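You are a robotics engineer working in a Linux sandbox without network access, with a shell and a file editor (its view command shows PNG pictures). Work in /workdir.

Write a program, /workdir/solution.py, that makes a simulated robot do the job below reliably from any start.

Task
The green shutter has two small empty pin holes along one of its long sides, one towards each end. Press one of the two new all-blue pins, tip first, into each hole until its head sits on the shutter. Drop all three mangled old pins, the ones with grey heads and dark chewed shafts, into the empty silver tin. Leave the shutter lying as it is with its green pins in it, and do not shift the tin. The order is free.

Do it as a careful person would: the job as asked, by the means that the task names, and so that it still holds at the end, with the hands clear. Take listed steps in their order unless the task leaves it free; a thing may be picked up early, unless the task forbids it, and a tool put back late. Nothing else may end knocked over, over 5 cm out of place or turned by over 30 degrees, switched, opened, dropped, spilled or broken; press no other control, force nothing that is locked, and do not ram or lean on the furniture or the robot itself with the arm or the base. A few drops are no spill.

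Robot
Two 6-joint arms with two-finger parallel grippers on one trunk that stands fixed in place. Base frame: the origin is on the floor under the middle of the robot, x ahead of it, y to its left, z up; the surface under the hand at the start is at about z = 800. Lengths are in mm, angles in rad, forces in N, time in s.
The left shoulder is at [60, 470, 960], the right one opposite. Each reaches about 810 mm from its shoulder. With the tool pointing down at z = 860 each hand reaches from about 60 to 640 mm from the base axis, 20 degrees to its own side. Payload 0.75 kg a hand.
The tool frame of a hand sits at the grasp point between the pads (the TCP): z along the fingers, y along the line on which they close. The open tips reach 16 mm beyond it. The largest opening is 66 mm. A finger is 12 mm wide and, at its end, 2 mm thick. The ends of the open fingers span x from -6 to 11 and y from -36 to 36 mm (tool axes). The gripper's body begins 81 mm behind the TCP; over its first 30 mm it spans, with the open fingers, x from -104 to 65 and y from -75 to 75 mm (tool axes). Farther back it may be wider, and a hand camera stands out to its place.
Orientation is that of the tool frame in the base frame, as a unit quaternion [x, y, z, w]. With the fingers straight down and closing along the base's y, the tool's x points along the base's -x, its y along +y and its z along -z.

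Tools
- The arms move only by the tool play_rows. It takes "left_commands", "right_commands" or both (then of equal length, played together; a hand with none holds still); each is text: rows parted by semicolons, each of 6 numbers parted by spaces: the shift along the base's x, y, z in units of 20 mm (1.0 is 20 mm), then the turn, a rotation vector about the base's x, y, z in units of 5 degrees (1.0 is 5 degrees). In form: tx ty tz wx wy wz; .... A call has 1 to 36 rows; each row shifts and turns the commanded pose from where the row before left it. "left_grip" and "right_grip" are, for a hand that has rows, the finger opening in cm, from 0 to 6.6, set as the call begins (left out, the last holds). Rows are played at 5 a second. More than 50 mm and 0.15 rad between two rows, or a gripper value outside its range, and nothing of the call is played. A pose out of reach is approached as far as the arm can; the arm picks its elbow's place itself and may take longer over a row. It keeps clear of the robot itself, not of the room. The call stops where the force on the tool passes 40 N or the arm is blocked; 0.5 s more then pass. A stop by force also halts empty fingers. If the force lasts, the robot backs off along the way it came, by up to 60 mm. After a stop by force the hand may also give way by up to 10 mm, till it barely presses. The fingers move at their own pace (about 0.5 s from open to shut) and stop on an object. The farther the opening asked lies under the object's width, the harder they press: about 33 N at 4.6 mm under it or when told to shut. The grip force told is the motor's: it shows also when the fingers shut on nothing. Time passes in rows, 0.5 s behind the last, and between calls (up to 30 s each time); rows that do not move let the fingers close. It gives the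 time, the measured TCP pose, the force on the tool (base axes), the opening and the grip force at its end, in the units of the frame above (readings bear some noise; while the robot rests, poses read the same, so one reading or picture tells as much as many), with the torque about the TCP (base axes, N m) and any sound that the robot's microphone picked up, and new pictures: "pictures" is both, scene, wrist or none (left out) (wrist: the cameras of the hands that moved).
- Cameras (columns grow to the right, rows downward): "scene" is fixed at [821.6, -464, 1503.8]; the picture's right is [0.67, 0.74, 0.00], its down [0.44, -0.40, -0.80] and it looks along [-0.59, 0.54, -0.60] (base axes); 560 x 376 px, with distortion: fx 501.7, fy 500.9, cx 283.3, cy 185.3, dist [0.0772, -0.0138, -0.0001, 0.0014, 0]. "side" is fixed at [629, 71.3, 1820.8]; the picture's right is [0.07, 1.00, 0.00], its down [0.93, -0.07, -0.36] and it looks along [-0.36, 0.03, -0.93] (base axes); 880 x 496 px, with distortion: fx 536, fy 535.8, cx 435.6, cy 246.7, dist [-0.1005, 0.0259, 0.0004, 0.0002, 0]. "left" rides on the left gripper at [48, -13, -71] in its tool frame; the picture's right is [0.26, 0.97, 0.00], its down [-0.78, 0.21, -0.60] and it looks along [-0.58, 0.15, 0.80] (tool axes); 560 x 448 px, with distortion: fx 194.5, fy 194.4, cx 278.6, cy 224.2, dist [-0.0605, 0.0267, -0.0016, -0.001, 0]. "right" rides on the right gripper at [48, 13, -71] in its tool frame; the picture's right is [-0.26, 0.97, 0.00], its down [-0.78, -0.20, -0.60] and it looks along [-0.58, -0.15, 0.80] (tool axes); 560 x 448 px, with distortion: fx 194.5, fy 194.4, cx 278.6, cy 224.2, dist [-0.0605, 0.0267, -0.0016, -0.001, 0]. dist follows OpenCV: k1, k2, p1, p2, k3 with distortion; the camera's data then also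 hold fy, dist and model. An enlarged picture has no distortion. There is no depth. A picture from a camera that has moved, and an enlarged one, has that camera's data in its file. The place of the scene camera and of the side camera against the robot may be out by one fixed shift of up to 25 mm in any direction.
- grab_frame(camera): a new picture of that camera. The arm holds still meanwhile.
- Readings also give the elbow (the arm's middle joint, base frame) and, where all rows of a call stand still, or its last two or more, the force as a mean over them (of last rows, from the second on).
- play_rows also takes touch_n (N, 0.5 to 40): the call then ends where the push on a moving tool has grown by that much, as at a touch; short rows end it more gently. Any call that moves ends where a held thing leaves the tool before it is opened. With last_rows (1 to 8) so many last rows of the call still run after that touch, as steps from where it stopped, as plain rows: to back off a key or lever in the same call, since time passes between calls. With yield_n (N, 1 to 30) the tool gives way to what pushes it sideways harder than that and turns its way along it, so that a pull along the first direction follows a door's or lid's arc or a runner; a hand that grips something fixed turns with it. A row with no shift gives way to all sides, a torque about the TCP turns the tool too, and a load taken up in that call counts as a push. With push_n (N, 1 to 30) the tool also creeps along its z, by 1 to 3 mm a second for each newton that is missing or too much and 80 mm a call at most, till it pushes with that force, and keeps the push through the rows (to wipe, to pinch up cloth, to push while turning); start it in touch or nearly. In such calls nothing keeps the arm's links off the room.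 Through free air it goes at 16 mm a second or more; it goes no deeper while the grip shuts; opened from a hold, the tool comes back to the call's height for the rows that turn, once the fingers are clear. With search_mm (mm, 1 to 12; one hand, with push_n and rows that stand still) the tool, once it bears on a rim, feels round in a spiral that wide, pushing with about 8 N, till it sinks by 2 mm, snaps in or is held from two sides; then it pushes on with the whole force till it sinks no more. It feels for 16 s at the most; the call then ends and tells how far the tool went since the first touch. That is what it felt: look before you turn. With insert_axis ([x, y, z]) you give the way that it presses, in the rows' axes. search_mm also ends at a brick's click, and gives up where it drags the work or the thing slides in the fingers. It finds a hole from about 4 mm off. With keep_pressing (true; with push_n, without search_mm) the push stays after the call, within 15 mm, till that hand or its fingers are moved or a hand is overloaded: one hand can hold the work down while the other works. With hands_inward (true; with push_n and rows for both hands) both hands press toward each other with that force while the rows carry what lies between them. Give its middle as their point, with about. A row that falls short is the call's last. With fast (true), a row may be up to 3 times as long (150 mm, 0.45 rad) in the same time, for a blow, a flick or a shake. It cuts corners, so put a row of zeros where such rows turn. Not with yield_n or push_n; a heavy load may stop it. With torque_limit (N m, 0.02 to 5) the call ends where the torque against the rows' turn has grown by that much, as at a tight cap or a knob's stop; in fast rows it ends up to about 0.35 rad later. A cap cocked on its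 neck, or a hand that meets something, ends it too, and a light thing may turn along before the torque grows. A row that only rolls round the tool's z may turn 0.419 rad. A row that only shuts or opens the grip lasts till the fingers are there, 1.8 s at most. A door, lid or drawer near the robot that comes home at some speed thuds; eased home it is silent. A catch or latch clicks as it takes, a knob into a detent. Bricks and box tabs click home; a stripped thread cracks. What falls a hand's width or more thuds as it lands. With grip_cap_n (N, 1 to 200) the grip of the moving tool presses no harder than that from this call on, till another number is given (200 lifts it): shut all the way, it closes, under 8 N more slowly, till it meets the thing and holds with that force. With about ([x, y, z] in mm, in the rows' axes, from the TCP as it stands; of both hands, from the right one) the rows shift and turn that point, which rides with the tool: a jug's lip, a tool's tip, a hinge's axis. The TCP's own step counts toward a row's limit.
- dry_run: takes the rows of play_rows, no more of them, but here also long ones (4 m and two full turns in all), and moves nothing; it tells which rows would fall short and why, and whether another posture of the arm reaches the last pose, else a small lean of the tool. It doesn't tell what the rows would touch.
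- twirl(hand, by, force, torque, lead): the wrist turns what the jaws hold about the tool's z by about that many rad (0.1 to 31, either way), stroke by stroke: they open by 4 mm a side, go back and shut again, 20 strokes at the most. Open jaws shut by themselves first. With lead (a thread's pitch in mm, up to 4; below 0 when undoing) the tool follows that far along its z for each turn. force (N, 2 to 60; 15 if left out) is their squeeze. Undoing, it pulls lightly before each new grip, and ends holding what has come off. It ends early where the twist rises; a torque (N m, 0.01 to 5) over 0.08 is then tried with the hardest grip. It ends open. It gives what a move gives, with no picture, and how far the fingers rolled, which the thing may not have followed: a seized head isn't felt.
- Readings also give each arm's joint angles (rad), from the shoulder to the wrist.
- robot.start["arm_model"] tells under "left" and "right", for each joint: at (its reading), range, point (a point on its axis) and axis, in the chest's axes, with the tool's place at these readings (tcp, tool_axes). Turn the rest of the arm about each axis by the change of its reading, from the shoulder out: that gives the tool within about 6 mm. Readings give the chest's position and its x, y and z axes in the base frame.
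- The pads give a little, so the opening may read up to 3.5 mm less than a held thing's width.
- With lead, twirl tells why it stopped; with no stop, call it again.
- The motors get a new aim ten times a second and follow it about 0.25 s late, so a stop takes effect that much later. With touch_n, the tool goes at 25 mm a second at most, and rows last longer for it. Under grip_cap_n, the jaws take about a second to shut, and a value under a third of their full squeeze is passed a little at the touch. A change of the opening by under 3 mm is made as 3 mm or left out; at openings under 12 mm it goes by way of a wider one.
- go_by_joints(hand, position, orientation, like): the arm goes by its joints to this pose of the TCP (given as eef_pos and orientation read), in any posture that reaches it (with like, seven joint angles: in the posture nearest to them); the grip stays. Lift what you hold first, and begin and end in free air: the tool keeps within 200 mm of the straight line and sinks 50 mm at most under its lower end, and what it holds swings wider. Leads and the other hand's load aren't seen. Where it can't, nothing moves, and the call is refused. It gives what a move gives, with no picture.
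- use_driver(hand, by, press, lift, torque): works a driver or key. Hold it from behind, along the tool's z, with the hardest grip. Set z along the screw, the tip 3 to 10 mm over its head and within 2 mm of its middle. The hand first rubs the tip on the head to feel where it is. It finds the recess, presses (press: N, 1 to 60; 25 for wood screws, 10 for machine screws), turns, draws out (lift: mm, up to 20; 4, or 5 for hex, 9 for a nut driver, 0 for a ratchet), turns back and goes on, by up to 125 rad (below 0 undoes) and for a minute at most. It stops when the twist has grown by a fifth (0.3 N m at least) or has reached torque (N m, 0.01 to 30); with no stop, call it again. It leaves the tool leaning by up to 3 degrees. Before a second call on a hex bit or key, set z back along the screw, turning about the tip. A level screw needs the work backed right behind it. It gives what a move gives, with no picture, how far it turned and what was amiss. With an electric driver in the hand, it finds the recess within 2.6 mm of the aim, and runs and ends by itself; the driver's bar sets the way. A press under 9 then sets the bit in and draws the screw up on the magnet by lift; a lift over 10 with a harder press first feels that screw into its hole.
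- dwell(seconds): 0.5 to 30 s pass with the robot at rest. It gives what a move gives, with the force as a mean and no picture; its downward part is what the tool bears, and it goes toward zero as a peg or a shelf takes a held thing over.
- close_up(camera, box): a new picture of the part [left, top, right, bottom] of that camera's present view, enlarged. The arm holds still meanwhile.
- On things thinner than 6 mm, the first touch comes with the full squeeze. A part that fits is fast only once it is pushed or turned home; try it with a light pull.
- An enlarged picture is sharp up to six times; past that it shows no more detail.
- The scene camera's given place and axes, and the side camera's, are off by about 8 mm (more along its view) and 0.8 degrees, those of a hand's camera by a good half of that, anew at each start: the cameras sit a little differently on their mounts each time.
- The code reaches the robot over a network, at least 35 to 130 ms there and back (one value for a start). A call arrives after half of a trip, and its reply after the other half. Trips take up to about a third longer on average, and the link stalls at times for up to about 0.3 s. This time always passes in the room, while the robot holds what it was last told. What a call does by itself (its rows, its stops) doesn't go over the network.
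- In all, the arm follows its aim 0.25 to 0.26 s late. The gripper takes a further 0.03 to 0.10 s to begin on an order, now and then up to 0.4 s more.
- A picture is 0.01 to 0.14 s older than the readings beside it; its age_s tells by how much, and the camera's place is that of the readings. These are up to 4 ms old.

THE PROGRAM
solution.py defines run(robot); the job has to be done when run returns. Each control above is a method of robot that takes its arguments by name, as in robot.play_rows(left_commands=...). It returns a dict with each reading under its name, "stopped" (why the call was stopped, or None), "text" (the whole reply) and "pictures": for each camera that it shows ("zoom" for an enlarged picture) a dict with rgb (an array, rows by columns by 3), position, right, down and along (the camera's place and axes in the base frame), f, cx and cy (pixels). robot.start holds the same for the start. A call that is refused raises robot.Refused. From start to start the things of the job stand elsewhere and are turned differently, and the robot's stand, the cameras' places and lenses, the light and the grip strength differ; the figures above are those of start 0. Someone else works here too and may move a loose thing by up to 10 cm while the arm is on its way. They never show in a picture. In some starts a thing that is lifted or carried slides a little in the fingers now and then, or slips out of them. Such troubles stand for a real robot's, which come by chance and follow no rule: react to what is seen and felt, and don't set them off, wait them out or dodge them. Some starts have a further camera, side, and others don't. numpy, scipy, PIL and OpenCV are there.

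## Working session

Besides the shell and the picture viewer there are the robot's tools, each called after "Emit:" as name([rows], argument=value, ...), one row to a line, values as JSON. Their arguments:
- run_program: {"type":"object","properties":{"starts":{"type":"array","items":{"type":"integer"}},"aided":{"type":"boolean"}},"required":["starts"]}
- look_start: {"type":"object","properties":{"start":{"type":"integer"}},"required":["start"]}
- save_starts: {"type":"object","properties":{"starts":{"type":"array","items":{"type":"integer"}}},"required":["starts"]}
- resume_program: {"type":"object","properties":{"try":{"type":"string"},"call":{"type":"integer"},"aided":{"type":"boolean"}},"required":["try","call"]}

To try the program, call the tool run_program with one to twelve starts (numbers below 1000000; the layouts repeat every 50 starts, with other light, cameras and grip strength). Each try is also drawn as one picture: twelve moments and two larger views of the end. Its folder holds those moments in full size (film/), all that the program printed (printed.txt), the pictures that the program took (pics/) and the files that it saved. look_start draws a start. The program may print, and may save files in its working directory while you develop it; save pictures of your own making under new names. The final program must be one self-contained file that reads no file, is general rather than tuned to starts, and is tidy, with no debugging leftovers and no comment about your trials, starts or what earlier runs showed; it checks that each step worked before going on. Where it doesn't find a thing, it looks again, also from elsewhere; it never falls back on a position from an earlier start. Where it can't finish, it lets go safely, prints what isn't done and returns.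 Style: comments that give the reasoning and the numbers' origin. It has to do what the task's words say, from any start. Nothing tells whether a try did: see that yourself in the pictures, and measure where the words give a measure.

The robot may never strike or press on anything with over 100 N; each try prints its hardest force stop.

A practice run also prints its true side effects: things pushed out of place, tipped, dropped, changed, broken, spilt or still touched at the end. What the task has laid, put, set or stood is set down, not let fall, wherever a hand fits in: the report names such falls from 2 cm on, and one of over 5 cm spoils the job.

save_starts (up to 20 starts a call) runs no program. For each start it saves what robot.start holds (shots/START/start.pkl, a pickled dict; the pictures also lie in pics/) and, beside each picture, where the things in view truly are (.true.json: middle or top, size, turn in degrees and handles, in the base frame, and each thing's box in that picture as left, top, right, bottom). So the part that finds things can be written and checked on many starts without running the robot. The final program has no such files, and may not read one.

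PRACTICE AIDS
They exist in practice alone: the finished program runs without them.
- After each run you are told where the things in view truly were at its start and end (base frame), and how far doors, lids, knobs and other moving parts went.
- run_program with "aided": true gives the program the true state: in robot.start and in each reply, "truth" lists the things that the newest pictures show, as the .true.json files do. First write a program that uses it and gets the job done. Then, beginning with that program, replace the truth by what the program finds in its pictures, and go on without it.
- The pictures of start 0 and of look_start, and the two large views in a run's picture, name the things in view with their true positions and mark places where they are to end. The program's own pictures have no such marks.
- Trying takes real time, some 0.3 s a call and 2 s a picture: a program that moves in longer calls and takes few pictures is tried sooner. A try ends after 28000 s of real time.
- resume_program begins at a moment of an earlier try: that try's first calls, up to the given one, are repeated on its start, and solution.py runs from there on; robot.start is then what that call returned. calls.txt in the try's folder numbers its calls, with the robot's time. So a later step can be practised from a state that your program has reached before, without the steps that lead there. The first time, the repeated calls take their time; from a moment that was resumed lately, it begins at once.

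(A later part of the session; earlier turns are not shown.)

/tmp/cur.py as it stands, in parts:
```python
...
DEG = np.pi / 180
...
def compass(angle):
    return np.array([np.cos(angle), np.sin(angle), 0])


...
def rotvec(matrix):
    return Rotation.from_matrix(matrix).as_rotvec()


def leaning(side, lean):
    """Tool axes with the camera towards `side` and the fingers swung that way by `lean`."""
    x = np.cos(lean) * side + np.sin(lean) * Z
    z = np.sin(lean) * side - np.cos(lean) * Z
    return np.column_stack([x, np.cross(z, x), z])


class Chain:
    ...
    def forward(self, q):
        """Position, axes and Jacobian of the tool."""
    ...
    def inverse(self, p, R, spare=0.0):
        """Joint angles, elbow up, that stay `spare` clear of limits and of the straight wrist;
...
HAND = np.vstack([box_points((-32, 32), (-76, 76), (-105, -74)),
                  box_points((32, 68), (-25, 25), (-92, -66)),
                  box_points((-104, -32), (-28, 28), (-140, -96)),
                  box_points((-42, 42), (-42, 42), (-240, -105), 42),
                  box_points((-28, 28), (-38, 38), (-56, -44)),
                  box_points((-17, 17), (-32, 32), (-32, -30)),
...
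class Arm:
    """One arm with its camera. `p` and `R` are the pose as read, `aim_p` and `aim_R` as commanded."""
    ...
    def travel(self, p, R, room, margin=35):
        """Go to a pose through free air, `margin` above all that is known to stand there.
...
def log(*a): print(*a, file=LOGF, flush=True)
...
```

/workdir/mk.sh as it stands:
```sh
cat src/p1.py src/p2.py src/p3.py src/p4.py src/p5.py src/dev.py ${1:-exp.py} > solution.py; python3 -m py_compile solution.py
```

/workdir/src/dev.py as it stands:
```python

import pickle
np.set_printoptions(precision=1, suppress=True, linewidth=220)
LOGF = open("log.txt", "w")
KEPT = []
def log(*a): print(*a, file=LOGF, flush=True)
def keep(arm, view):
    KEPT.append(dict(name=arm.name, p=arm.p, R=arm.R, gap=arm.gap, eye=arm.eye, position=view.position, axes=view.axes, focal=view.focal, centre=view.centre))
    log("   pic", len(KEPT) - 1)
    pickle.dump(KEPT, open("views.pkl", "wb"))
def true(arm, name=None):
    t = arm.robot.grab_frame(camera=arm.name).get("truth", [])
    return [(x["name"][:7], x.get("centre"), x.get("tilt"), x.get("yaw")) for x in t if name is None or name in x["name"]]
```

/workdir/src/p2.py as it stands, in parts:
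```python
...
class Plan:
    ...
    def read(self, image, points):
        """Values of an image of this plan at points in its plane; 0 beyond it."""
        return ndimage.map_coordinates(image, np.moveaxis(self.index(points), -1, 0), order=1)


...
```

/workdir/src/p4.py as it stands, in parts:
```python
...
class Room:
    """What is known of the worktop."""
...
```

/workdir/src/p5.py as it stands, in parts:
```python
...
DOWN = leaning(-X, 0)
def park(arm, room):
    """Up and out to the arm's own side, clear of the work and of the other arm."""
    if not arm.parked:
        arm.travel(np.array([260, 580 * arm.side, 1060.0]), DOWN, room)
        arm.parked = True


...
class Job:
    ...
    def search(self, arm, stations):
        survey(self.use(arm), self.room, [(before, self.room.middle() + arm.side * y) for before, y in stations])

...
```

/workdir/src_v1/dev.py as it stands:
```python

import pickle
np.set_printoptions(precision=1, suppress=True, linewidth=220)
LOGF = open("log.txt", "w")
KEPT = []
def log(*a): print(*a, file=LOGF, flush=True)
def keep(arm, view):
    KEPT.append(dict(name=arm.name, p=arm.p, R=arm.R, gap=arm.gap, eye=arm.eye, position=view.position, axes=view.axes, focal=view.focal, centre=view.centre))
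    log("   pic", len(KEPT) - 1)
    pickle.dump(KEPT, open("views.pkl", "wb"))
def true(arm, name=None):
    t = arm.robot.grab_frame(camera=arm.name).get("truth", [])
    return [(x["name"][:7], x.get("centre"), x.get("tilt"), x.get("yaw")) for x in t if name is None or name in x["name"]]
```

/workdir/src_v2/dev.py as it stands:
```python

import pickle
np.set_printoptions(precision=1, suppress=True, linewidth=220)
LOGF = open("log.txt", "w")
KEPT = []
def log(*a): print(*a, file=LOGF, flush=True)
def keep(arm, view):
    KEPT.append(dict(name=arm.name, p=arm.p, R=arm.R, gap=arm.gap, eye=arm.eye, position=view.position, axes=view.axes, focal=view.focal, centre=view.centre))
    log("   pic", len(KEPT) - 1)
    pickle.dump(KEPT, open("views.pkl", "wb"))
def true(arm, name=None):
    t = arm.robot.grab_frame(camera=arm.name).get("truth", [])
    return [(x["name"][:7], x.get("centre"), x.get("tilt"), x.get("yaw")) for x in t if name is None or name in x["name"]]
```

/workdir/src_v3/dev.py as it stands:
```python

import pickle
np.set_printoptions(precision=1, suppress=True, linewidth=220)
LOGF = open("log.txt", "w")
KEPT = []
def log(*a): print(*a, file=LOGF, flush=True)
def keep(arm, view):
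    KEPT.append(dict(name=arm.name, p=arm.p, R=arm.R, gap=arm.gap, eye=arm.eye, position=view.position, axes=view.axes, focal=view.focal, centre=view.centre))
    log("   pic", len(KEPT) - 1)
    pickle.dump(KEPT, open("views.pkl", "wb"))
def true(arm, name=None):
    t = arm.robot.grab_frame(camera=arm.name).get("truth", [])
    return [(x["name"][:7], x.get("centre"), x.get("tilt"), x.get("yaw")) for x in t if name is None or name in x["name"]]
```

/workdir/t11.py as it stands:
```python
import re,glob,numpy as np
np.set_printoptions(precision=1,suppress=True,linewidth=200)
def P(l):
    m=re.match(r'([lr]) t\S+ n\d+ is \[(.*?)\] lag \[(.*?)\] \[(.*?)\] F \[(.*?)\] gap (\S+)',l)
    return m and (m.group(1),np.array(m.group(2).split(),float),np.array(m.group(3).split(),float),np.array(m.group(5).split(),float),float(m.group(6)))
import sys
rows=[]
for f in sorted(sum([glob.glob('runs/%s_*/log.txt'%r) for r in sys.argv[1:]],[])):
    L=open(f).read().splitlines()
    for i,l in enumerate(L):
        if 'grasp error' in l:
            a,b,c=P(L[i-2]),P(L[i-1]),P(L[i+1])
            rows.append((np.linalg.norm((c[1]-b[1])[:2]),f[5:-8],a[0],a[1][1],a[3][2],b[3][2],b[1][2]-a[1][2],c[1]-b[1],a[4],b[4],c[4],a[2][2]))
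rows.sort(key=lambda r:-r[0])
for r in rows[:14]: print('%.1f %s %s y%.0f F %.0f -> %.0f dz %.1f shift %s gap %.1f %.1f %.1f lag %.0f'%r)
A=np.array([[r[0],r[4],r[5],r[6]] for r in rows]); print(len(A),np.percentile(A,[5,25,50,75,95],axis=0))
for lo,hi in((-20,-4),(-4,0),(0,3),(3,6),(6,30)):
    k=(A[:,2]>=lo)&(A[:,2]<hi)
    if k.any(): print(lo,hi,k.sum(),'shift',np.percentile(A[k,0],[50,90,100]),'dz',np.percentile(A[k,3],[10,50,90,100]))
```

Emit:
run_program(starts=[51,52,28,55,56,57,58,59])

```text
start 51: the program ran to its end; ended at 946 s after 726 calls; force stops 0; side effects: none; picture: runs/027_start51/film.png
truly, at the start (base frame, mm): green shutter middle [600.0, 100.0, 876.0], turned 0.0 degrees; mangled pin middle [311.0, -6.0, 806.0], turned 0.0 degrees; scrap tin middle [321.0, 134.0, 837.0], turned -142.0 degrees; mangled pin middle [309.0, 334.0, 806.0], turned 0.0 degrees; mangled pin middle [310.0, -106.0, 806.0], turned 1.0 degrees; new shutter pin middle [310.0, -294.0, 807.0], turned 1.0 degrees; new shutter pin middle [310.0, 494.0, 807.0], turned -179.0 degrees
truly, at the end (base frame, mm): green shutter middle [600.0, 100.0, 876.0], turned 0.0 degrees; mangled pin middle [302.0, 151.0, 815.0], turned -47.0 degrees; scrap tin middle [321.0, 134.0, 837.0], turned -142.0 degrees; mangled pin middle [323.0, 127.0, 810.0], turned 47.0 degrees; mangled pin middle [306.0, 136.0, 816.0], turned -7.0 degrees; new shutter pin middle [433.0, 645.0, 855.0], turned -152.0 degrees; new shutter pin middle [432.0, -445.0, 855.0], turned -21.0 degrees; pine batten middle [600.0, 600.0, 832.0], turned -90.0 degrees
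truly, parts that move: top oak drawer slides from 0 (shut) to 396 (open) mm: 0 at the start, 0 to 0 on the way, 0 at the end; second oak drawer slides from 0 (shut) to 396 (open) mm: 0 at the start, 0 to 0 on the way, 0 at the end; left cupboard door turns from 0 (shut) to 100 (open) degrees: 0 at the start, 0 to 0 on the way, 0 at the end; right cupboard door turns from 0 (shut) to 100 (open) degrees: 0 at the start, 0 to 0 on the way, 0 at the end
Not done: 1 of the old pins not known to be in the tin

start 52: the program ran to its end; ended at 812 s after 596 calls; force stops 0; side effects: new pin on the floor; picture: runs/027_start52/film.png
truly, at the start (base frame, mm): green shutter middle [600.0, 150.0, 876.0], turned 0.0 degrees; mangled pin middle [311.0, 44.0, 806.0], turned 0.0 degrees; scrap tin middle [326.0, 167.0, 837.0], turned 103.0 degrees; mangled pin middle [309.0, 384.0, 806.0], turned 0.0 degrees; mangled pin middle [310.0, -56.0, 806.0], turned 1.0 degrees; new shutter pin middle [310.0, -244.0, 807.0], turned 1.0 degrees; new shutter pin middle [310.0, 544.0, 807.0], turned -179.0 degrees
truly, at the end (base frame, mm): green shutter middle [599.0, 150.0, 876.0], turned 0.0 degrees; mangled pin middle [314.0, 164.0, 816.0], turned -19.0 degrees; scrap tin middle [326.0, 167.0, 837.0], turned 103.0 degrees; mangled pin middle [320.0, 151.0, 810.0], turned -122.0 degrees; mangled pin middle [315.0, 187.0, 818.0], turned 107.0 degrees; new shutter pin middle [430.0, -395.0, 855.0], turned -23.0 degrees; pine batten middle [600.0, 650.0, 832.0], turned -90.0 degrees
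truly, parts that move: top oak drawer slides from 0 (shut) to 396 (open) mm: 0 at the start, 0 to 0 on the way, 0 at the end; second oak drawer slides from 0 (shut) to 396 (open) mm: 0 at the start, 0 to 0 on the way, 0 at the end; left cupboard door turns from 0 (shut) to 100 (open) degrees: 0 at the start, 0 to 0 on the way, 0 at the end; right cupboard door turns from 0 (shut) to 100 (open) degrees: 0 at the start, 0 to 0 on the way, 0 at the end
Not done: 1 of the old pins not known to be in the tin
Not done: no pin in the left hole

start 28: the program ran to its end; ended at 784 s after 557 calls; force stops 0; side effects: none; picture: runs/027_start28/film.png
truly, at the start (base frame, mm): green shutter middle [600.0, 150.0, 876.0], turned 0.0 degrees; mangled pin middle [311.0, 44.0, 806.0], turned 0.0 degrees; scrap tin middle [325.0, 268.0, 837.0], turned -12.0 degrees; mangled pin middle [309.0, 384.0, 806.0], turned 0.0 degrees; mangled pin middle [310.0, -56.0, 806.0], turned 1.0 degrees; pine batten middle [600.0, -350.0, 832.0], turned -90.0 degrees; new shutter pin middle [310.0, -244.0, 807.0], turned 1.0 degrees; top oak drawer middle [502.0, -371.0, 702.0], slid to 0.0 (shut 0.0, open 396.0); new shutter pin middle [310.0, 544.0, 807.0], turned -179.0 degrees; old shutter pin middle [767.0, -395.0, 855.0], turned 0.0 degrees
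truly, at the end (base frame, mm): green shutter middle [601.0, 150.0, 876.0], turned 0.0 degrees; mangled pin middle [331.0, 249.0, 815.0], turned 110.0 degrees; scrap tin middle [325.0, 268.0, 837.0], turned -12.0 degrees; mangled pin middle [331.0, 271.0, 810.0], turned -130.0 degrees; mangled pin middle [335.0, 263.0, 820.0], turned -115.0 degrees; new shutter pin middle [433.0, 695.0, 855.0], turned 158.0 degrees; new shutter pin middle [435.0, -395.0, 855.0], turned -23.0 degrees; pine batten middle [600.0, 650.0, 832.0], turned -90.0 degrees
truly, parts that move: top oak drawer slides from 0 (shut) to 396 (open) mm: 0 at the start, 0 to 0 on the way, 0 at the end; second oak drawer slides from 0 (shut) to 396 (open) mm: 0 at the start, 0 to 0 on the way, 0 at the end; left cupboard door turns from 0 (shut) to 100 (open) degrees: 0 at the start, 0 to 0 on the way, 0 at the end; right cupboard door turns from 0 (shut) to 100 (open) degrees: 0 at the start, 0 to 0 on the way, 0 at the end

start 55: the program ran to its end; ended at 659 s after 476 calls; force stops 0; side effects: none; picture: runs/027_start55/film.png
truly, at the start (base frame, mm): green shutter middle [600.0, 150.0, 876.0], turned 0.0 degrees; mangled pin middle [311.0, 44.0, 806.0], turned 0.0 degrees; scrap tin middle [335.0, 249.0, 837.0], turned -102.0 degrees; mangled pin middle [309.0, 384.0, 806.0], turned 0.0 degrees; mangled pin middle [310.0, -56.0, 806.0], turned 1.0 degrees; new shutter pin middle [310.0, 544.0, 807.0], turned -179.0 degrees; new shutter pin middle [310.0, -244.0, 807.0], turned 1.0 degrees; pine batten middle [600.0, 650.0, 832.0], turned -90.0 degrees
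truly, at the end (base frame, mm): green shutter middle [599.0, 150.0, 876.0], turned 0.0 degrees; mangled pin middle [350.0, 249.0, 812.0], turned 157.0 degrees; scrap tin middle [335.0, 249.0, 837.0], turned -102.0 degrees; mangled pin middle [335.0, 233.0, 810.0], turned 62.0 degrees; mangled pin middle [334.0, 240.0, 817.0], turned 155.0 degrees; new shutter pin middle [432.0, 695.0, 855.0], turned -113.0 degrees; new shutter pin middle [432.0, -395.0, 855.0], turned -69.0 degrees; pine batten middle [600.0, 650.0, 832.0], turned -90.0 degrees
truly, parts that move: top oak drawer slides from 0 (shut) to 396 (open) mm: 0 at the start, 0 to 0 on the way, 0 at the end; second oak drawer slides from 0 (shut) to 396 (open) mm: 0 at the start, 0 to 0 on the way, 0 at the end; left cupboard door turns from 0 (shut) to 100 (open) degrees: 0 at the start, 0 to 0 on the way, 0 at the end; right cupboard door turns from 0 (shut) to 100 (open) degrees: 0 at the start, 0 to 0 on the way, 0 at the end

start 56: the program ran to its end; ended at 782 s after 542 calls; force stops 0; side effects: new pin on the floor; picture: runs/027_start56/film.png
truly, at the start (base frame, mm): green shutter middle [600.0, 150.0, 876.0], turned 0.0 degrees; mangled pin middle [311.0, 44.0, 806.0], turned 0.0 degrees; scrap tin middle [302.0, 181.0, 837.0], turned 146.0 degrees; mangled pin middle [309.0, 384.0, 806.0], turned 0.0 degrees; mangled pin middle [310.0, -56.0, 806.0], turned 1.0 degrees; pine batten middle [600.0, -350.0, 832.0], turned -90.0 degrees; new shutter pin middle [310.0, 544.0, 807.0], turned -179.0 degrees; new shutter pin middle [310.0, -244.0, 807.0], turned 1.0 degrees; old shutter pin middle [767.0, -395.0, 855.0], turned 0.0 degrees
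truly, at the end (base frame, mm): green shutter middle [599.0, 150.0, 876.0], turned 0.0 degrees; mangled pin middle [316.0, 187.0, 810.0], turned 36.0 degrees; scrap tin middle [302.0, 181.0, 837.0], turned 146.0 degrees; mangled pin middle [290.0, 165.0, 810.0], turned -130.0 degrees; mangled pin middle [298.0, 172.0, 817.0], turned 17.0 degrees; new shutter pin middle [431.0, -395.0, 855.0], turned -23.0 degrees; pine batten middle [600.0, 650.0, 832.0], turned -90.0 degrees
truly, parts that move: top oak drawer slides from 0 (shut) to 396 (open) mm: 0 at the start, 0 to 0 on the way, 0 at the end
Not done: no pin in the left hole

start 57: the program did not end by itself; ended at 44471 s after 38154 calls; force stops 0; side effects: none; picture: runs/027_start57/film.png
truly, at the start (base frame, mm): green shutter middle [600.0, 50.0, 876.0], turned 0.0 degrees; mangled pin middle [311.0, -56.0, 806.0], turned 0.0 degrees; scrap tin middle [306.0, 130.0, 837.0], turned -58.0 degrees; mangled pin middle [309.0, 284.0, 806.0], turned 0.0 degrees; mangled pin middle [310.0, -156.0, 806.0], turned 1.0 degrees; new shutter pin middle [310.0, 444.0, 807.0], turned -179.0 degrees; new shutter pin middle [310.0, -344.0, 807.0], turned 1.0 degrees
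truly, at the end (base frame, mm): green shutter middle [601.0, 51.0, 876.0], turned 0.0 degrees; mangled pin middle [303.0, 134.0, 816.0], turned 136.0 degrees; scrap tin middle [306.0, 130.0, 837.0], turned -58.0 degrees; mangled pin middle [298.0, 113.0, 810.0], turned 55.0 degrees; mangled pin middle [318.0, -34.0, 806.0], turned -128.0 degrees; new shutter pin middle [432.0, 595.0, 855.0], turned -117.0 degrees; pine batten middle [600.0, 550.0, 832.0], turned -90.0 degrees
truly, parts that move: top oak drawer slides from 0 (shut) to 396 (open) mm: 0 at the start, 0 to 0 on the way, 0 at the end; second oak drawer slides from 0 (shut) to 396 (open) mm: 0 at the start, 0 to 0 on the way, 0 at the end; left cupboard door turns from 0 (shut) to 100 (open) degrees: 0 at the start, 0 to 0 on the way, 0 at the end; right cupboard door turns from 0 (shut) to 100 (open) degrees: 0 at the start, 0 to 0 on the way, 0 at the end

start 58: the program ran to its end; ended at 789 s after 605 calls; force stops 0; side effects: none; picture: runs/027_start58/film.png
truly, at the start (base frame, mm): green shutter middle [600.0, 100.0, 876.0], turned 0.0 degrees; mangled pin middle [311.0, -6.0, 806.0], turned 0.0 degrees; scrap tin middle [296.0, 150.0, 837.0], turned 80.0 degrees; mangled pin middle [309.0, 334.0, 806.0], turned 0.0 degrees; mangled pin middle [310.0, -106.0, 806.0], turned 1.0 degrees; new shutter pin middle [310.0, -294.0, 807.0], turned 1.0 degrees; new shutter pin middle [310.0, 494.0, 807.0], turned -179.0 degrees
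truly, at the end (base frame, mm): green shutter middle [601.0, 100.0, 876.0], turned 0.0 degrees; mangled pin middle [302.0, 163.0, 820.0], turned 87.0 degrees; scrap tin middle [296.0, 150.0, 837.0], turned 80.0 degrees; mangled pin middle [292.0, 140.0, 810.0], turned -142.0 degrees; mangled pin middle [296.0, 147.0, 816.0], turned -174.0 degrees; new shutter pin middle [433.0, 645.0, 855.0], turned -155.0 degrees; new shutter pin middle [435.0, -445.0, 855.0], turned -20.0 degrees; pine batten middle [600.0, 600.0, 832.0], turned -90.0 degrees
truly, parts that move: top oak drawer slides from 0 (shut) to 396 (open) mm: 0 at the start, 0 to 0 on the way, 0 at the end; second oak drawer slides from 0 (shut) to 396 (open) mm: 0 at the start, 0 to 0 on the way, 0 at the end; left cupboard door turns from 0 (shut) to 100 (open) degrees: 0 at the start, 0 to 0 on the way, 0 at the end; right cupboard door turns from 0 (shut) to 100 (open) degrees: 0 at the start, 0 to 0 on the way, 0 at the end

start 59: the program ran to its end; ended at 725 s after 510 calls; force stops 0; side effects: none; picture: runs/027_start59/film.png
truly, at the start (base frame, mm): green shutter middle [600.0, 100.0, 876.0], turned 0.0 degrees; mangled pin middle [311.0, -6.0, 806.0], turned 0.0 degrees; scrap tin middle [316.0, 196.0, 837.0], turned 158.0 degrees; mangled pin middle [309.0, 334.0, 806.0], turned 0.0 degrees; mangled pin middle [310.0, -106.0, 806.0], turned 1.0 degrees; new shutter pin middle [310.0, 494.0, 807.0], turned -179.0 degrees; new shutter pin middle [310.0, -294.0, 807.0], turned 1.0 degrees; pine batten middle [600.0, 600.0, 832.0], turned -90.0 degrees
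truly, at the end (base frame, mm): green shutter middle [599.0, 100.0, 876.0], turned 0.0 degrees; mangled pin middle [337.0, 200.0, 810.0], turned 33.0 degrees; scrap tin middle [316.0, 196.0, 837.0], turned 158.0 degrees; mangled pin middle [309.0, 184.0, 810.0], turned 38.0 degrees; mangled pin middle [322.0, 184.0, 817.0], turned -94.0 degrees; new shutter pin middle [433.0, 645.0, 855.0], turned -112.0 degrees; new shutter pin middle [431.0, -445.0, 855.0], turned -21.0 degrees; pine batten middle [600.0, 600.0, 832.0], turned -90.0 degrees; pine batten middle [600.0, -400.0, 832.0], turned -90.0 degrees
truly, parts that move: top oak drawer slides from 0 (shut) to 396 (open) mm: 0 at the start, 0 to 0 on the way, 0 at the end; second oak drawer slides from 0 (shut) to 396 (open) mm: 0 at the start, 0 to 0 on the way, 0 at the end; left cupboard door turns from 0 (shut) to 100 (open) degrees: 0 at the start, 0 to 0 on the way, 0 at the end; right cupboard door turns from 0 (shut) to 100 (open) degrees: 0 at the start, 0 to 0 on the way, 0 at the end
```

```bash
cd /workdir; du -sh runs/027_start57; df -h . | tail -1; grep -E '^(SLIP at|SETBACK|END|RELAY|ROOM|PIN)' runs/027_start57/log.txt | sed 's/array//g; s/  */ /g' | cut -c1-150 | head -40
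```

```text
33M	runs/027_start57
/dev/vda        252G  4.0G   78G   5% /
ROOM 0 [311.5 111.9 874. ] [(([ 313.7, -347.1, 807. ]), -92, True), (([313.7, -61.1, 807. ]), 88, False), (([ 312.7, -160.1, 807. ]), 92, False), (([3
PIN [324.5 259.9 807. ] False left -1 20.0 0.0
PIN [313.7 -61.1 807. ] False right 1 20.0 0.0
PIN [ 312.7 -160.1 807. ] False right 1 20.0 0.0
SLIP at [307.6 -22.3 917.1] False
SETBACK slipped
PIN [ 313.7 -347.1 807. ] True right 1 35.0 0.0
SLIP at [ 426.1 -509.8 964.5] True
SETBACK slipped
PIN [320.6 446. 807. ] True left 1 35.0 0.0
PIN [ 317. -339.7 807. ] True right 1 35.0 0.0
ROOM 1 [312.3 113.2 874. ] [(([320.3, -63.8, 807. ]), 152, False)]
PIN [320.3 -63.8 807. ] False right -1 20.0 0.0
SETBACK pin has moved
PIN [318.8 -34.4 799.3] False right -1 35.0 10.0
```

```bash
cd /workdir && n=$(grep -n 'PIN \[318.8' runs/027_start57/log.txt | cut -d: -f1); sed -n "$n,$((n+42))p" runs/027_start57/log.txt | grep -v ' pic ' | cut -c1-150; echo ...; tail -4 runs/027_start57/log.txt | cut -c1-170; wc -l runs/027_start57/log.txt
```

```text
PIN [318.8 -34.4 799.3] False right -1 35.0 10.0
r t676.8 n7 is [229.9  -6.3 895.5] lag [ 1.2  4.6 -6.5] [ 1.2 -1.4  1.2] F [0.5 5.4 4.5] gap 0.0  
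   pin [317.8 -35.4 808. ] 156 score 0.70 blue 0.78 ground 0.19
   fitted [318.7 -35.8 802.3] 156.7812913820474
r t678.5 n5 is [251.1 -11.8 855.6] lag [ 3.   3.6 -7.6] [ 1.  -1.6  0.6] F [-0.2  4.2  5.3] gap 0.0  
   pin [320.7 -35.8 808. ] 156 score 0.65 blue 0.78 ground 0.18
   fitted [318.5 -35.2 803.5] 156.77075319452408
r t680.6 n7 is [309.5 -40.8 837.8] lag [3.5 6.7 7.2] [ 2.7 -1.8  0.8] F [ 3.6 15.4 -2.8] gap 34.0  
r t681.9 n4 is [310.4 -38.  835.6] lag [ 2.6  3.9 -6.6] [ 1.2 -1.3  0.6] F [0.6 6.4 3.9] gap 34.0  
r t682.9 n2 is [313.6 -34.7 835.7] lag [ 1.9  4.5 -6.7] [ 1.3 -1.6  0.8] F [2.2 6.  4.1] gap 34.0  
r t684.1 n3 is [313.8 -34.4 834.3] lag [ 1.7  4.2 -7.3] [ 1.2 -1.6  0.7] F [0.6 1.7 4.2] gap 34.0  
r t685.2 n3 is [313.7 -34.4 832.1] lag [ 1.8  4.2 -7.1] [ 1.2 -1.6  0.7] F [-0.5  0.8  4.4] gap 34.0  
r t686.4 n3 is [313.8 -34.3 830.6] lag [ 1.7  4.1 -7.6] [ 1.3 -1.5  0.7] F [-0.4  1.6  5.2] gap 34.0  
r t687.5 n3 is [313.7 -34.4 829. ] lag [ 1.8  4.2 -8. ] [ 1.1 -1.5  0.8] F [1.4 4.1 4.4] gap 34.0  
r t688.7 n3 is [313.9 -34.3 826.6] lag [ 1.6  4.1 -7.6] [ 1.  -1.5  0.6] F [0.4 4.3 5.4] gap 34.0  
r t689.9 n3 is [313.6 -34.9 824.3] lag [ 1.9  4.7 -7.3] [ 1.1 -1.5  0.8] F [1.8 3.  6.2] gap 34.0  
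r t691.0 n3 is [313.7 -35.1 822.1] lag [ 1.8  4.9 -7.1] [ 1.3 -1.6  0.8] F [-1.  -0.4  4.6] gap 34.0  
r t692.2 n3 is [313.5 -35.2 820.3] lag [ 2.   5.  -7.3] [ 1.3 -1.6  0.8] F [0.  0.3 5.1] gap 34.0  
r t693.4 n3 is [313.6 -35.1 818.5] lag [ 1.9  4.9 -7.5] [ 1.2 -1.5  0.7] F [-0.2  1.   3.2] gap 34.0  
r t694.5 n3 is [313.7 -35.1 816.8] lag [ 1.8  4.9 -7.8] [ 1.2 -1.5  0.7] F [-0.2  1.8  5. ] gap 34.0  
r t695.7 n3 is [313.7 -35.3 816.5] lag [ 1.8  5.1 -9.5] [ 1.3 -1.6  0.8] F [-0.2  0.2  4.7] gap 34.0  
r t696.8 n3 is [313.6 -35.5 816.3] lag [  1.9   5.3 -11.3] [ 1.3 -1.6  0.8] F [-0.6  0.9  4.9] gap 34.0  
r t698.0 n3 is [313.6 -35.5 816.1] lag [  1.9   5.3 -13.1] [ 1.3 -1.6  0.8] F [-1.4  1.3  6.5] gap 34.0  
r t699.2 n3 is [313.6 -35.4 816.1] lag [  1.9   5.2 -15.1] [ 1.3 -1.6  0.8] F [-0.9  0.3  5.9] gap 34.0  
r t700.3 n3 is [313.7 -35.4 816.1] lag [  1.8   5.2 -17.1] [ 1.3 -1.6  0.8] F [ 0.  -0.1  5.9] gap 34.0  
r t701.5 n3 is [313.7 -35.4 816.1] lag [  1.8   5.2 -19.1] [ 1.3 -1.6  0.8] F [-0.2 -0.1  6.5] gap 34.0  
r t702.6 n3 is [313.7 -35.4 816.1] lag [  1.8   5.2 -21.1] [ 1.3 -1.6  0.8] F [-0.8  0.4  6.3] gap 34.0  
r t703.8 n3 is [313.7 -35.4 816.1] lag [  1.8   5.2 -23.1] [ 1.3 -1.6  0.8] F [-0.7 -0.3  6.4] gap 34.0  
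r t705.0 n3 is [313.7 -35.4 816.1] lag [  1.8   5.2 -25.1] [ 1.3 -1.6  0.8] F [0.1 0.3 5.6] gap 34.3  
r t706.1 n3 is [313.7 -35.4 816.1] lag [  1.8   5.2 -27.1] [ 1.3 -1.6  0.8] F [-0.6  1.1  5.5] gap 34.3  
r t707.3 n3 is [313.7 -35.4 816.1] lag [  1.8   5.2 -29.1] [ 1.3 -1.6  0.8] F [-0.9  0.5  6.6] gap 34.3  
r t708.5 n3 is [313.7 -35.4 816.1] lag [  1.8   5.2 -31.1] [ 1.3 -1.6  0.8] F [-0.7 -1.3  6.3] gap 34.3  
r t709.6 n3 is [313.7 -35.4 816.1] lag [  1.8   5.2 -33.1] [ 1.3 -1.6  0.8] F [-0.5  0.2  5.7] gap 34.3  
r t710.8 n3 is [313.7 -35.4 816.1] lag [  1.8   5.2 -35.1] [ 1.3 -1.6  0.8] F [0.1 0.3 7.4] gap 34.3  
r t711.9 n3 is [313.7 -35.4 816.1] lag [  1.8   5.2 -37.1] [ 1.3 -1.6  0.8] F [-1.2  1.   6.5] gap 34.3  
r t713.1 n3 is [313.7 -35.4 816.1] lag [  1.8   5.2 -39.1] [ 1.3 -1.6  0.8] F [-0.8  0.1  5.8] gap 34.3  
r t714.3 n3 is [313.7 -35.4 816.1] lag [  1.8   5.2 -41.1] [ 1.3 -1.6  0.8] F [-1.4 -0.1  6.8] gap 34.3  
r t715.4 n3 is [313.7 -35.4 816.1] lag [  1.8   5.2 -43.1] [ 1.3 -1.6  0.8] F [ 0.1 -0.1  5.2] gap 34.3  
r t716.6 n3 is [313.7 -35.4 816.1] lag [  1.8   5.2 -45.1] [ 1.3 -1.6  0.8] F [-0.9 -0.6  6.2] gap 34.3  
r t717.7 n3 is [313.7 -35.4 816.1] lag [  1.8   5.2 -47.1] [ 1.3 -1.6  0.8] F [-0.9 -0.2  7. ] gap 34.3  
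r t718.9 n3 is [313.7 -35.4 816.1] lag [  1.8   5.2 -49.1] [ 1.3 -1.6  0.8] F [-0.3 -0.2  5.6] gap 34.3  
...
r t44466.5 n3 is [314.7 -35.3 816.1] lag [     0.8      5.1 -75289.1] [ 1.2 -1.5  0.7] F [ 0.4 -0.7  4.6] gap 34.0  
r t44467.7 n3 is [314.7 -35.3 816.1] lag [     0.8      5.1 -75291.1] [ 1.2 -1.5  0.7] F [ 0.9 -1.2  5.8] gap 34.0  
r t44468.9 n3 is [314.7 -35.3 816.1] lag [     0.8      5.1 -75293.1] [ 1.2 -1.5  0.7] F [-1.3 -0.4  5.5] gap 34.0  
r t44470.0 n3 is [314.7 -35.3 816.1] lag [     0.8      5.1 -75295.1] [ 1.2 -1.5  0.7] F [-0.3 -0.5  5.2] gap 34.0  
38336 runs/027_start57/log.txt
```

```bash
cd /workdir && grep -E ' 69[3-9]\.' runs/027_start57/calls.txt | head; cp solution.py /tmp/sol_slip.py; cat > solution.py <<'E'
def run(robot):
    down = "0 0 -0.05 0 0 0;0 0 -0.05 0 0 0;0 0 0 0 0 0"
    for k in range(4):
        r = robot.play_rows(right_commands=down)
        print(r["right_eef_pos"], r["right_force"], r["stopped"])
    print([k for k in r]); print([l for l in r["text"].splitlines() if not l.startswith(("left", "chest"))])
    print(robot.dry_run(right_commands="0 0 -0.5 0 0 0")["text"][:600])
    print(robot.start["arm_model"]["right"]["range"] if "arm_model" in robot.start else "")
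    for k in range(5):
        r = robot.play_rows(right_commands="0 0 0.25 0 0 0;0 0 0 0 0 0")
        print(r["right_eef_pos"], r["right_force"], r["stopped"])
E
```

```text
508 693.4 s play_rows
509 694.5 s play_rows
510 695.7 s play_rows
511 696.8 s play_rows
512 698.0 s play_rows
513 699.2 s play_rows
```

Emit:
resume_program(try="027_start57", call=513)

```text
start 57: the program ran to its end; ended at 709 s after 10 calls; force stops 0; side effects: none; picture: runs/028_start57/film.png
truly, at the start (base frame, mm): green shutter middle [600.0, 50.0, 876.0], turned 0.0 degrees; mangled pin middle [311.0, -56.0, 806.0], turned 0.0 degrees; scrap tin middle [306.0, 130.0, 837.0], turned -58.0 degrees; mangled pin middle [309.0, 284.0, 806.0], turned 0.0 degrees; mangled pin middle [310.0, -156.0, 806.0], turned 1.0 degrees; new shutter pin middle [310.0, 444.0, 807.0], turned -179.0 degrees; new shutter pin middle [310.0, -344.0, 807.0], turned 1.0 degrees
truly, at the end (base frame, mm): green shutter middle [601.0, 51.0, 876.0], turned 0.0 degrees; mangled pin middle [303.0, 134.0, 816.0], turned 136.0 degrees; scrap tin middle [306.0, 130.0, 837.0], turned -58.0 degrees; mangled pin middle [298.0, 113.0, 810.0], turned 55.0 degrees; mangled pin middle [318.0, -34.0, 806.0], turned -128.0 degrees; new shutter pin middle [432.0, 595.0, 855.0], turned -117.0 degrees; pine batten middle [600.0, 550.0, 832.0], turned -90.0 degrees
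truly, parts that move: top oak drawer slides from 0 (shut) to 396 (open) mm: 0 at the start, 0 to 0 on the way, 0 at the end; second oak drawer slides from 0 (shut) to 396 (open) mm: 0 at the start, 0 to 0 on the way, 0 at the end; left cupboard door turns from 0 (shut) to 100 (open) degrees: 0 at the start, 0 to 0 on the way, 0 at the end; right cupboard door turns from 0 (shut) to 100 (open) degrees: 0 at the start, 0 to 0 on the way, 0 at the end
[313.9, -35.3, 816.1] [-1.6, -1.2, 6.4] None
[313.9, -35.3, 816.1] [0.2, -0.5, 5.7] None
[313.9, -35.3, 816.1] [-0.3, 0.9, 6.1] None
[313.9, -35.3, 816.1] [-1.1, 0.3, 5.7] None
['stopped', 'text', 'clock', 'left_eef_pos', 'left_orientation', 'left_force', 'left_wrist_torque', 'left_finger_gap', 'left_gripper_force', 'left_joint angles', 'left_elbow', 'right_eef_pos', 'right_orientation', 'right_force', 'right_wrist_torque', 'right_finger_gap', 'right_gripper_force', 'right_joint angles', 'right_elbow', "right joints allow a turn about the tool's z of", 'chest position', 'chest axes', 'pictures']
['clock: 703.8', 'right_eef_pos: [313.9, -35.3, 816.1]', 'right_orientation: [0.946, -0.111, 0.303, 0.039]', 'right_force: [-1.1, 0.3, 5.7]', 'right_wrist_torque: [-0.02, 0.46, -0.15]', 'right_finger_gap: 34.0', 'right_gripper_force: 0.3', 'right_joint angles: [1.274, 0.698, 0.0, 1.487, -0.731, 1.054, -1.229]', 'right_elbow: [130.1, -241.8, 1151.7]', "right joints allow a turn about the tool's z of: [4.189, -1.745]"]
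right hand would fall short: row 1 (row 1: the arm would meet the robot's body; short by 10.0 mm and 0.0 rad; no clear posture reaches the last pose from here; it does with the tool turned by [-0.105, 0.209, -0.105] rad about the base axes)
[[-3.05433, 3.05433], [-1.81514, 1.22173], [0.0, 0.0], [0.03491, 3.10669], [-3.05433, 3.05433], [-1.8326, 2.19911], [-3.05433, 3.05433]]
[313.8, -35.5, 816.1] [0.8, 2.2, 0.7] None
[313.1, -37.6, 816.1] [0.1, -0.5, -3.2] None
[312.9, -39.2, 816.6] [1.9, 1.7, -4.4] None
[312.3, -41.3, 817.1] [-1.3, -1.3, -7.8] None
[312.2, -41.7, 820.0] [0.3, -1.0, -8.6] None
```

```bash
cd /workdir && cp /tmp/sol_slip.py solution.py; sed -n 156,172p runs/024_start26/log.txt | grep -v ' pic ' | cut -c1-140; cat > t12.py <<'E'
import re,glob,numpy as np,sys
exec(open('t11.py').read().split('import sys')[0])
# lag at the end of long moves (travels), per run: the largest few
for f in sorted(sum([glob.glob('runs/%s_*/log.txt'%r) for r in sys.argv[1:]],[])):
    L=open(f).read().splitlines()[:2000]; out=[]
    for i,l in enumerate(L):
        a=P(l)
        if a and i+1<len(L) and ' pic ' in L[i+1]: out.append((np.linalg.norm(a[2]),i,a[0],a[1].round(),a[2].round()))
    out.sort(key=lambda x:-x[0])
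    print(f[5:-8],'%.0f'%np.median([o[0] for o in out]),' | '.join('%d:%s %s lag %s'%o[1:] for o in out[:2]).replace('  ',' ').replace('.',''))
E
python3 t12.py 023 024 027
```

```text
r t156.5 n2 is [295.6 208.7 938.1] lag [-1.8  0.4  2.9] [-0.  -0.   0.1] F [3.1 7.5 5. ] gap 5.7  
r t158.5 n7 is [294.2 205.  908. ] lag [-1.2  1.5  0.3] [-0.2  0.1  0.1] F [3.  5.7 6. ] gap 5.7  
r t160.1 n4 is [293.7 204.6 906. ] lag [-0.7  1.9  2.3] [-0.2  0.1  0.2] F [2.8 5.2 5.2] gap 25.7  
r t162.3 n8 is [293.2 203.5 930.7] lag [-0.2  3.  37.6] [ 2.5 -0.8  0.3] F [ 0.1 -2.3 -7.4] gap 25.7  
PIN [ 312.7 -235.6  807. ] True right 1 35.0 0.0
r t167.5 n23 is [ 327.7 -146.1  896.9] lag [ 1.4 -0.6 -2.3] [-0.7 -0.4  0.2] F [-2.9 -4.1  1.1] gap 25.7  
   pin [ 314.7 -239.6  808. ] -88 score 0.70 blue 1.19 ground 0.42
   fitted [ 313.8 -235.6  811.4] -89.44226696116196
r t169.3 n5 is [ 324.5 -171.   850.4] lag [1.9 1.3 4.5] [ 0.3 -0.9  0.3] F [ 7.  13.  -0.7] gap 25.7  
   pin [ 313.8 -237.6  808. ] -88 score 0.65 blue 1.21 ground 0.43
   fitted [ 312.6 -235.2  809.1] -89.08880313452825
r t171.3 n6 is [ 308.9 -229.1  844.8] lag [3.6 1.5 5.8] [ 0.7 -1.3  0.1] F [ 7.8 13.7 -3.9] gap 31.9  
r t172.7 n4 is [ 311.1 -226.   839.6] lag [ 1.4 -1.6 -5. ] [-0.8 -0.4  0. ] F [1.4 3.8 4.4] gap 31.9  
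r t173.9 n3 is [ 311.2 -225.9  838.1] lag [ 1.3 -1.7 -5.5] [-0.9 -0.3  0.1] F [1.6 3.  4.6] gap 31.9  
r t175.1 n3 is [ 311.2 -226.3  836.3] lag [ 1.3 -1.3 -5.7] [-0.8 -0.2  0.1] F [2.5 3.8 5.6] gap 31.9  
023_start11 6 230:r [ 440 -409 938] lag [ -0 -1 -13] | 373:l [437 694 942] lag [ 2 -0 11]
023_start12 7 203:r [ 489 -452 932] lag [ -0 -3 -22] | 443:r [ 353 -163 884] lag [ -2 -2 -19]
023_start13 6 205:r [264 52 949] lag [ 1 6 15] | 310:r [ 438 -451 931] lag [ 0  0 -14]
023_start14 5 231:r [ 442 -518 940] lag [ 1  0 -11] | 371:l [433 600 932] lag [ 1 -0 -10]
023_start15 7 136:r [364 72 940] lag [ 4 4 22] | 522:l [492 660 952] lag [ 2 0 18]
023_start16 6 254:r [ 435 -466 934] lag [ -1  1 -14] | 443:l [ 451 658 1022] lag [ 0 -1 12]
023_start6 6 428:l [ 449 708 1020] lag [-0 -1 15] | 211:r [ 436 -410 930] lag [ 0  0 -15]
023_start7 7 748:l [418 605 923] lag [ 6 -1 -14] | 212:r [ 442 -505 937] lag [ -0  1 -15]
024_start17 5 249:r [ 442 -515 937] lag [ -0  2 -17] | 281:r [ 424 -502 936] lag [ 0  2 -12]
024_start18 6 238:r [ 436 -502 931] lag [ 1 -0 -14] | 133:r [311 51 960] lag [ 0 4 13]
024_start19 5 264:r [ 422 -439 935] lag [ -0  0 -14] | 297:r [ 440 -454 936] lag [ -0 -1 -12]
024_start20 6 409:l [444 612 946] lag [ 2 -1 -13] | 240:r [ 434 -503 929] lag [ 2  1 -12]
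024_start21 6 237:r [ 440 -456 943] lag [ 2  1 -14] | 400:l [442 667 942] lag [ 1 -2 -13]
024_start22 5 391:l [437 601 939] lag [ 1 -0 -14] | 224:r [ 448 -500 945] lag [ 1  0 -13]
024_start23 5 251:r [ 435 -560 935] lag [ 2  1 -12] | 201:r [ 321 -321 867] lag [ 2 -1 -9]
024_start24 6 469:l [ 456 663 1018] lag [-1 -2 16] | 431:l [435 662 944] lag [ 2 -0 14]
024_start25 6 267:r [ 450 -513 947] lag [ 1  1 -14] | 304:r [ 431 -500 946] lag [ -0  1 -12]
024_start26 4 79:l [310 85 851] lag [ 2 -6 13] | 374:l [427 703 931] lag [ 2 2 12]
027_start28 5 572:l [424 687 938] lag [ 2 2 13] | 535:l [440 702 941] lag [ 2 1 13]
027_start51 6 799:l [ 437 658 1025] lag [ 4 -1 17] | 275:r [ 443 -464 938] lag [ 2  2 -17]
027_start52 6 352:r [ 442 -407 937] lag [ 3  1 -15] | 92:l [314 190 952] lag [ 5 -7 12]
027_start55 6 444:r [ 447 -411 948] lag [ -1  2 -16] | 480:r [ 450 -406 948] lag [ 0  1 -16]
027_start56 4 37:r [ 329 -223 1040] lag [-2 1 11] | 249:r [ 436 -410 932] lag [ -1 -1 -10]
027_start57 6 524:r [ 442 -507 936] lag [ 1  3 -15] | 557:r [ 440 -504 937] lag [ 2  3 -13]
027_start58 6 248:r [ 443 -456 937] lag [ 0  0 -19] | 800:l [ 458 667 1010] lag [ 1 -5 17]
027_start59 6 357:r [ 434 -459 929] lag [ -1  2 -15] | 292:r [ 430 -456 930] lag [ 1  1 -13]
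```

```bash
cd /workdir && cat > exp_body.py <<'E'

import re
def run(robot):
    room = Room()
    arms = [Arm(robot, n) for n in ("left", "right")]
    park(arms[0], room); arm = arms[1]
    arm.travel(np.array([400, -100, 1000.0]), DOWN, room)
    out = []
    for y in (-450, -300, -150, -35, 60):
        for z in (816, 900):
            for angle, lean in ((0, 35), (0, 20), (45, 35), (-45, 35), (90, 35), (-90, 20), (180, 0), (180, 30)):
                R = leaning(compass(angle * DEG), lean * DEG); p = np.array([380, y, z + 0.0])
                q0, q1 = arm.chain.inverse(arm.aim_p, arm.aim_R), arm.chain.inverse(p, R)
                if q1 is None: continue
                poses = [(arm.aim_p, arm.aim_R)] + [arm.chain.forward(q0 + s * (q1 - q0))[:2] for s in np.linspace(0, 1, 9)[1:-1]] + [(p, R)]
                poses += [(p - 8 * k * X, R) for k in range(1, 24)]
                rows = np.array([np.r_[b[0] - a[0], rotvec(b[1] @ a[1].T)] for a, b in zip(poses, poses[1:])]) / ([20] * 3 + [5 * DEG] * 3)
                r = robot.dry_run(right_commands=";".join(" ".join(f"{v:.4f}" for v in row) for row in rows))
                if not out: print(list(r))
                m = re.search(r"\(row (\d+): ([^;]*);", r["text"])
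                k = int(m.group(1)) if m else len(poses) - 1
                pts = poses[k][0] + HAND @ poses[k][1].T
                j = np.linalg.norm(pts[:, :2], axis=1).argmin()
                out.append(1)
                log(y, z, angle, lean, "row", k, "x", poses[k][0][0].round(), "r", np.linalg.norm(pts[j, :2]).round(), pts[j].round(), "minx", pts[:, 0].min().round(), arm.chain.inverse(*poses[k]) is not None, m.group(2)[:40] if m else r["text"][:40])
E
sh mk.sh exp_body.py
```

```text
(no output)
```

Emit:
run_program(starts=[57])

```text
start 57: the program ran to its end; ended at 10 s after 69 calls; force stops 0; side effects: none; picture: runs/029_start57/film.png
truly, at the start (base frame, mm): green shutter middle [600.0, 50.0, 876.0], turned 0.0 degrees; mangled pin middle [311.0, -56.0, 806.0], turned 0.0 degrees; scrap tin middle [306.0, 130.0, 837.0], turned -58.0 degrees; mangled pin middle [309.0, 284.0, 806.0], turned 0.0 degrees; mangled pin middle [310.0, -156.0, 806.0], turned 1.0 degrees; new shutter pin middle [310.0, 444.0, 807.0], turned -179.0 degrees; new shutter pin middle [310.0, -344.0, 807.0], turned 1.0 degrees
truly, at the end (base frame, mm): green shutter middle [600.0, 50.0, 876.0], turned 0.0 degrees; mangled pin middle [311.0, -56.0, 806.0], turned 0.0 degrees; scrap tin middle [306.0, 130.0, 837.0], turned -58.0 degrees; mangled pin middle [309.0, 284.0, 806.0], turned 0.0 degrees; mangled pin middle [310.0, -156.0, 806.0], turned 1.0 degrees; new shutter pin middle [310.0, 444.0, 807.0], turned -179.0 degrees; new shutter pin middle [310.0, -344.0, 807.0], turned 1.0 degrees; pine batten middle [600.0, 550.0, 832.0], turned -90.0 degrees; pine batten middle [600.0, -450.0, 832.0], turned -90.0 degrees
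['stopped', 'text', 'right hand would fall short', 'pictures']
```

```bash
cd /workdir && sed 's/  */ /g; s/\.0 / /g; s/the arm would meet the robot.s body/BODY/' runs/029_start57/log.txt | grep row | cut -c1-110
```

```text
-450 816 0 35 row 15 x 324 r 435 [ 152. -408. 989.] minx 152 True BODY
-450 816 0 20 row 19 x 292 r 437 [ 226. -374. 904.] minx 146 True BODY
-450 816 45 35 row 21 x 276 r 459 [ 211. -408. 895.] minx 125 True BODY
-450 816 -45 35 row 24 x 252 r 339 [ 160. -299. 989.] minx 101 True BODY
-450 816 90 35 row 26 x 236 r 481 [ 211. -432. 909.] minx 160 True BODY
-450 816 -90 20 row 28 x 220 r 360 [ 192. -304. 912.] minx 144 True BODY
-450 816 180 0 row 30 x 204 r 412 [ 172. -374. 921.] minx 136 True BODY
-450 816 180 30 row 31 x 196 r 427 [ 205. -374. 896.] minx 170 True every row is in reach
-450 900 0 35 row 22 x 268 r 416 [ 182. -374. 968.] minx 96 True BODY
-450 900 0 20 row 29 x 212 r 401 [ 146. -374. 988.] minx 66 True BODY
-450 900 45 35 row 31 x 196 r 428 [ 131. -408. 979.] minx 45 True BODY
-450 900 -45 35 row 30 x 204 r 319 [ 112. -299. 1073.] minx 53 True BODY
-450 900 90 35 row 31 x 196 r 465 [ 171. -432. 993.] minx 120 True every row is in reach
-450 900 -90 20 row 31 x 196 r 348 [ 168. -304. 996.] minx 120 True every row is in reach
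-450 900 180 0 row 31 x 196 r 408 [ 164. -374. 1005.] minx 128 True every row is in reach
-450 900 180 30 row 31 x 196 r 427 [ 205. -374. 980.] minx 170 True every row is in reach
-300 816 0 35 row 31 x 196 r 249 [ 110. -224. 884.] minx 24 True BODY
-300 816 0 20 row 31 x 196 r 259 [ 130. -224. 904.] minx 50 True every row is in reach
-300 816 45 35 row 21 x 276 r 333 [ 211. -258. 895.] minx 125 True BODY
-300 816 -45 35 row 28 x 220 r 196 [ 128. -149. 989.] minx 69 True BODY
-300 816 90 35 row 27 x 228 r 348 [ 203. -282. 909.] minx 152 True BODY
-300 816 -90 20 row 28 x 220 r 246 [ 192. -154. 912.] minx 144 True BODY
-300 816 180 0 row 31 x 196 r 278 [ 164. -224. 921.] minx 128 True every row is in reach
-300 816 180 30 row 31 x 196 r 304 [ 205. -224. 896.] minx 170 True every row is in reach
-300 900 0 35 row 31 x 196 r 249 [ 110. -224. 968.] minx 24 True every row is in reach
-300 900 0 20 row 31 x 196 r 259 [ 130. -224. 988.] minx 50 True every row is in reach
-300 900 45 35 row 26 x 236 r 309 [ 171. -258. 979.] minx 85 False joint 6 at its end (1 is at the shoulder
-300 900 -45 35 row 31 x 196 r 181 [ 104. -149. 1073.] minx 45 True every row is in reach
-300 900 90 35 row 31 x 196 r 330 [ 171. -282. 993.] minx 120 True every row is in reach
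-300 900 -90 20 row 31 x 196 r 228 [ 168. -154. 996.] minx 120 True every row is in reach
-300 900 180 0 row 31 x 196 r 278 [ 164. -224. 1005.] minx 128 True every row is in reach
-300 900 180 30 row 31 x 196 r 304 [ 205. -224. 980.] minx 170 True every row is in reach
-150 816 0 35 row 31 x 196 r 111 [ 24. -108. 989.] minx 24 True BODY
-150 816 0 20 row 31 x 196 r 131 [ 74. -108. 1027.] minx 50 True every row is in reach
-150 816 -45 35 row 27 x 228 r 96 [ 77. -58. 989.] minx 77 True BODY
-150 816 90 35 row 27 x 228 r 225 [ 152. -166. 895.] minx 152 True BODY
-150 816 -90 20 row 28 x 220 r 167 [144. -84. 904.] minx 144 True BODY
-150 816 180 0 row 31 x 196 r 179 [ 128. -125. 908.] minx 128 True every row is in reach
-150 816 180 30 row 31 x 196 r 211 [ 170. -125. 907.] minx 170 True every row is in reach
-150 900 0 35 row 31 x 196 r 111 [ 24. -108. 1073.] minx 24 True every row is in reach
-150 900 0 20 row 31 x 196 r 131 [ 74. -108. 1111.] minx 50 True every row is in reach
-150 900 -45 35 row 31 x 196 r 73 [ 45. -58. 1073.] minx 45 True every row is in reach
-150 900 90 35 row 31 x 196 r 205 [ 120. -166. 979.] minx 120 True every row is in reach
-150 900 -90 20 row 31 x 196 r 146 [120. -84. 988.] minx 120 True every row is in reach
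-150 900 180 0 row 31 x 196 r 179 [ 128. -125. 992.] minx 128 True every row is in reach
-150 900 180 30 row 31 x 196 r 211 [ 170. -125. 991.] minx 170 True every row is in reach
-35 816 0 35 row 31 x 196 r 25 [ 24. 7. 989.] minx 24 True BODY
-35 816 0 20 row 31 x 196 r 51 [ 50. -7. 912.] minx 50 True every row is in reach
-35 816 45 35 row 27 x 228 r 121 [113. -42. 884.] minx 77 True BODY
-35 816 -45 35 row 28 x 220 r 89 [ 69. 57. 989.] minx 69 True BODY
-35 816 90 35 row 27 x 228 r 160 [152. -51. 895.] minx 152 True BODY
-35 816 -90 20 row 28 x 220 r 144 [144. 0. 882.] minx 144 True BODY
-35 816 180 0 row 31 x 196 r 128 [128. -10. 908.] minx 128 True every row is in reach
-35 900 0 35 row 31 x 196 r 25 [ 24. 7. 1073.] minx 24 True every row is in reach
-35 900 0 20 row 31 x 196 r 51 [ 50. -7. 996.] minx 50 True every row is in reach
-35 900 45 35 row 31 x 196 r 92 [ 81. -42. 968.] minx 45 True every row is in reach
-35 900 -45 35 row 31 x 196 r 72 [ 45. 57. 1073.] minx 45 True every row is in reach
-35 900 90 35 row 31 x 196 r 130 [120. -51. 979.] minx 120 True every row is in reach
-35 900 180 0 row 31 x 196 r 128 [128. -10. 992.] minx 128 True every row is in reach
60 816 0 35 row 31 x 196 r 30 [ 24. 18. 989.] minx 24 True BODY
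60 816 0 20 row 31 x 196 r 60 [ 50. 32. 912.] minx 50 True every row is in reach
60 816 45 35 row 27 x 228 r 83 [ 77. -32. 989.] minx 77 True BODY
60 816 90 35 row 27 x 228 r 152 [152. -0. 883.] minx 152 True BODY
60 900 0 35 row 31 x 196 r 30 [ 24. 18. 1073.] minx 24 True every row is in reach
60 900 0 20 row 31 x 196 r 60 [ 50. 32. 996.] minx 50 True every row is in reach
60 900 45 35 row 31 x 196 r 55 [ 45. -32. 1073.] minx 45 True every row is in reach
60 900 90 35 row 31 x 196 r 120 [120. -0. 967.] minx 120 True every row is in reach
```

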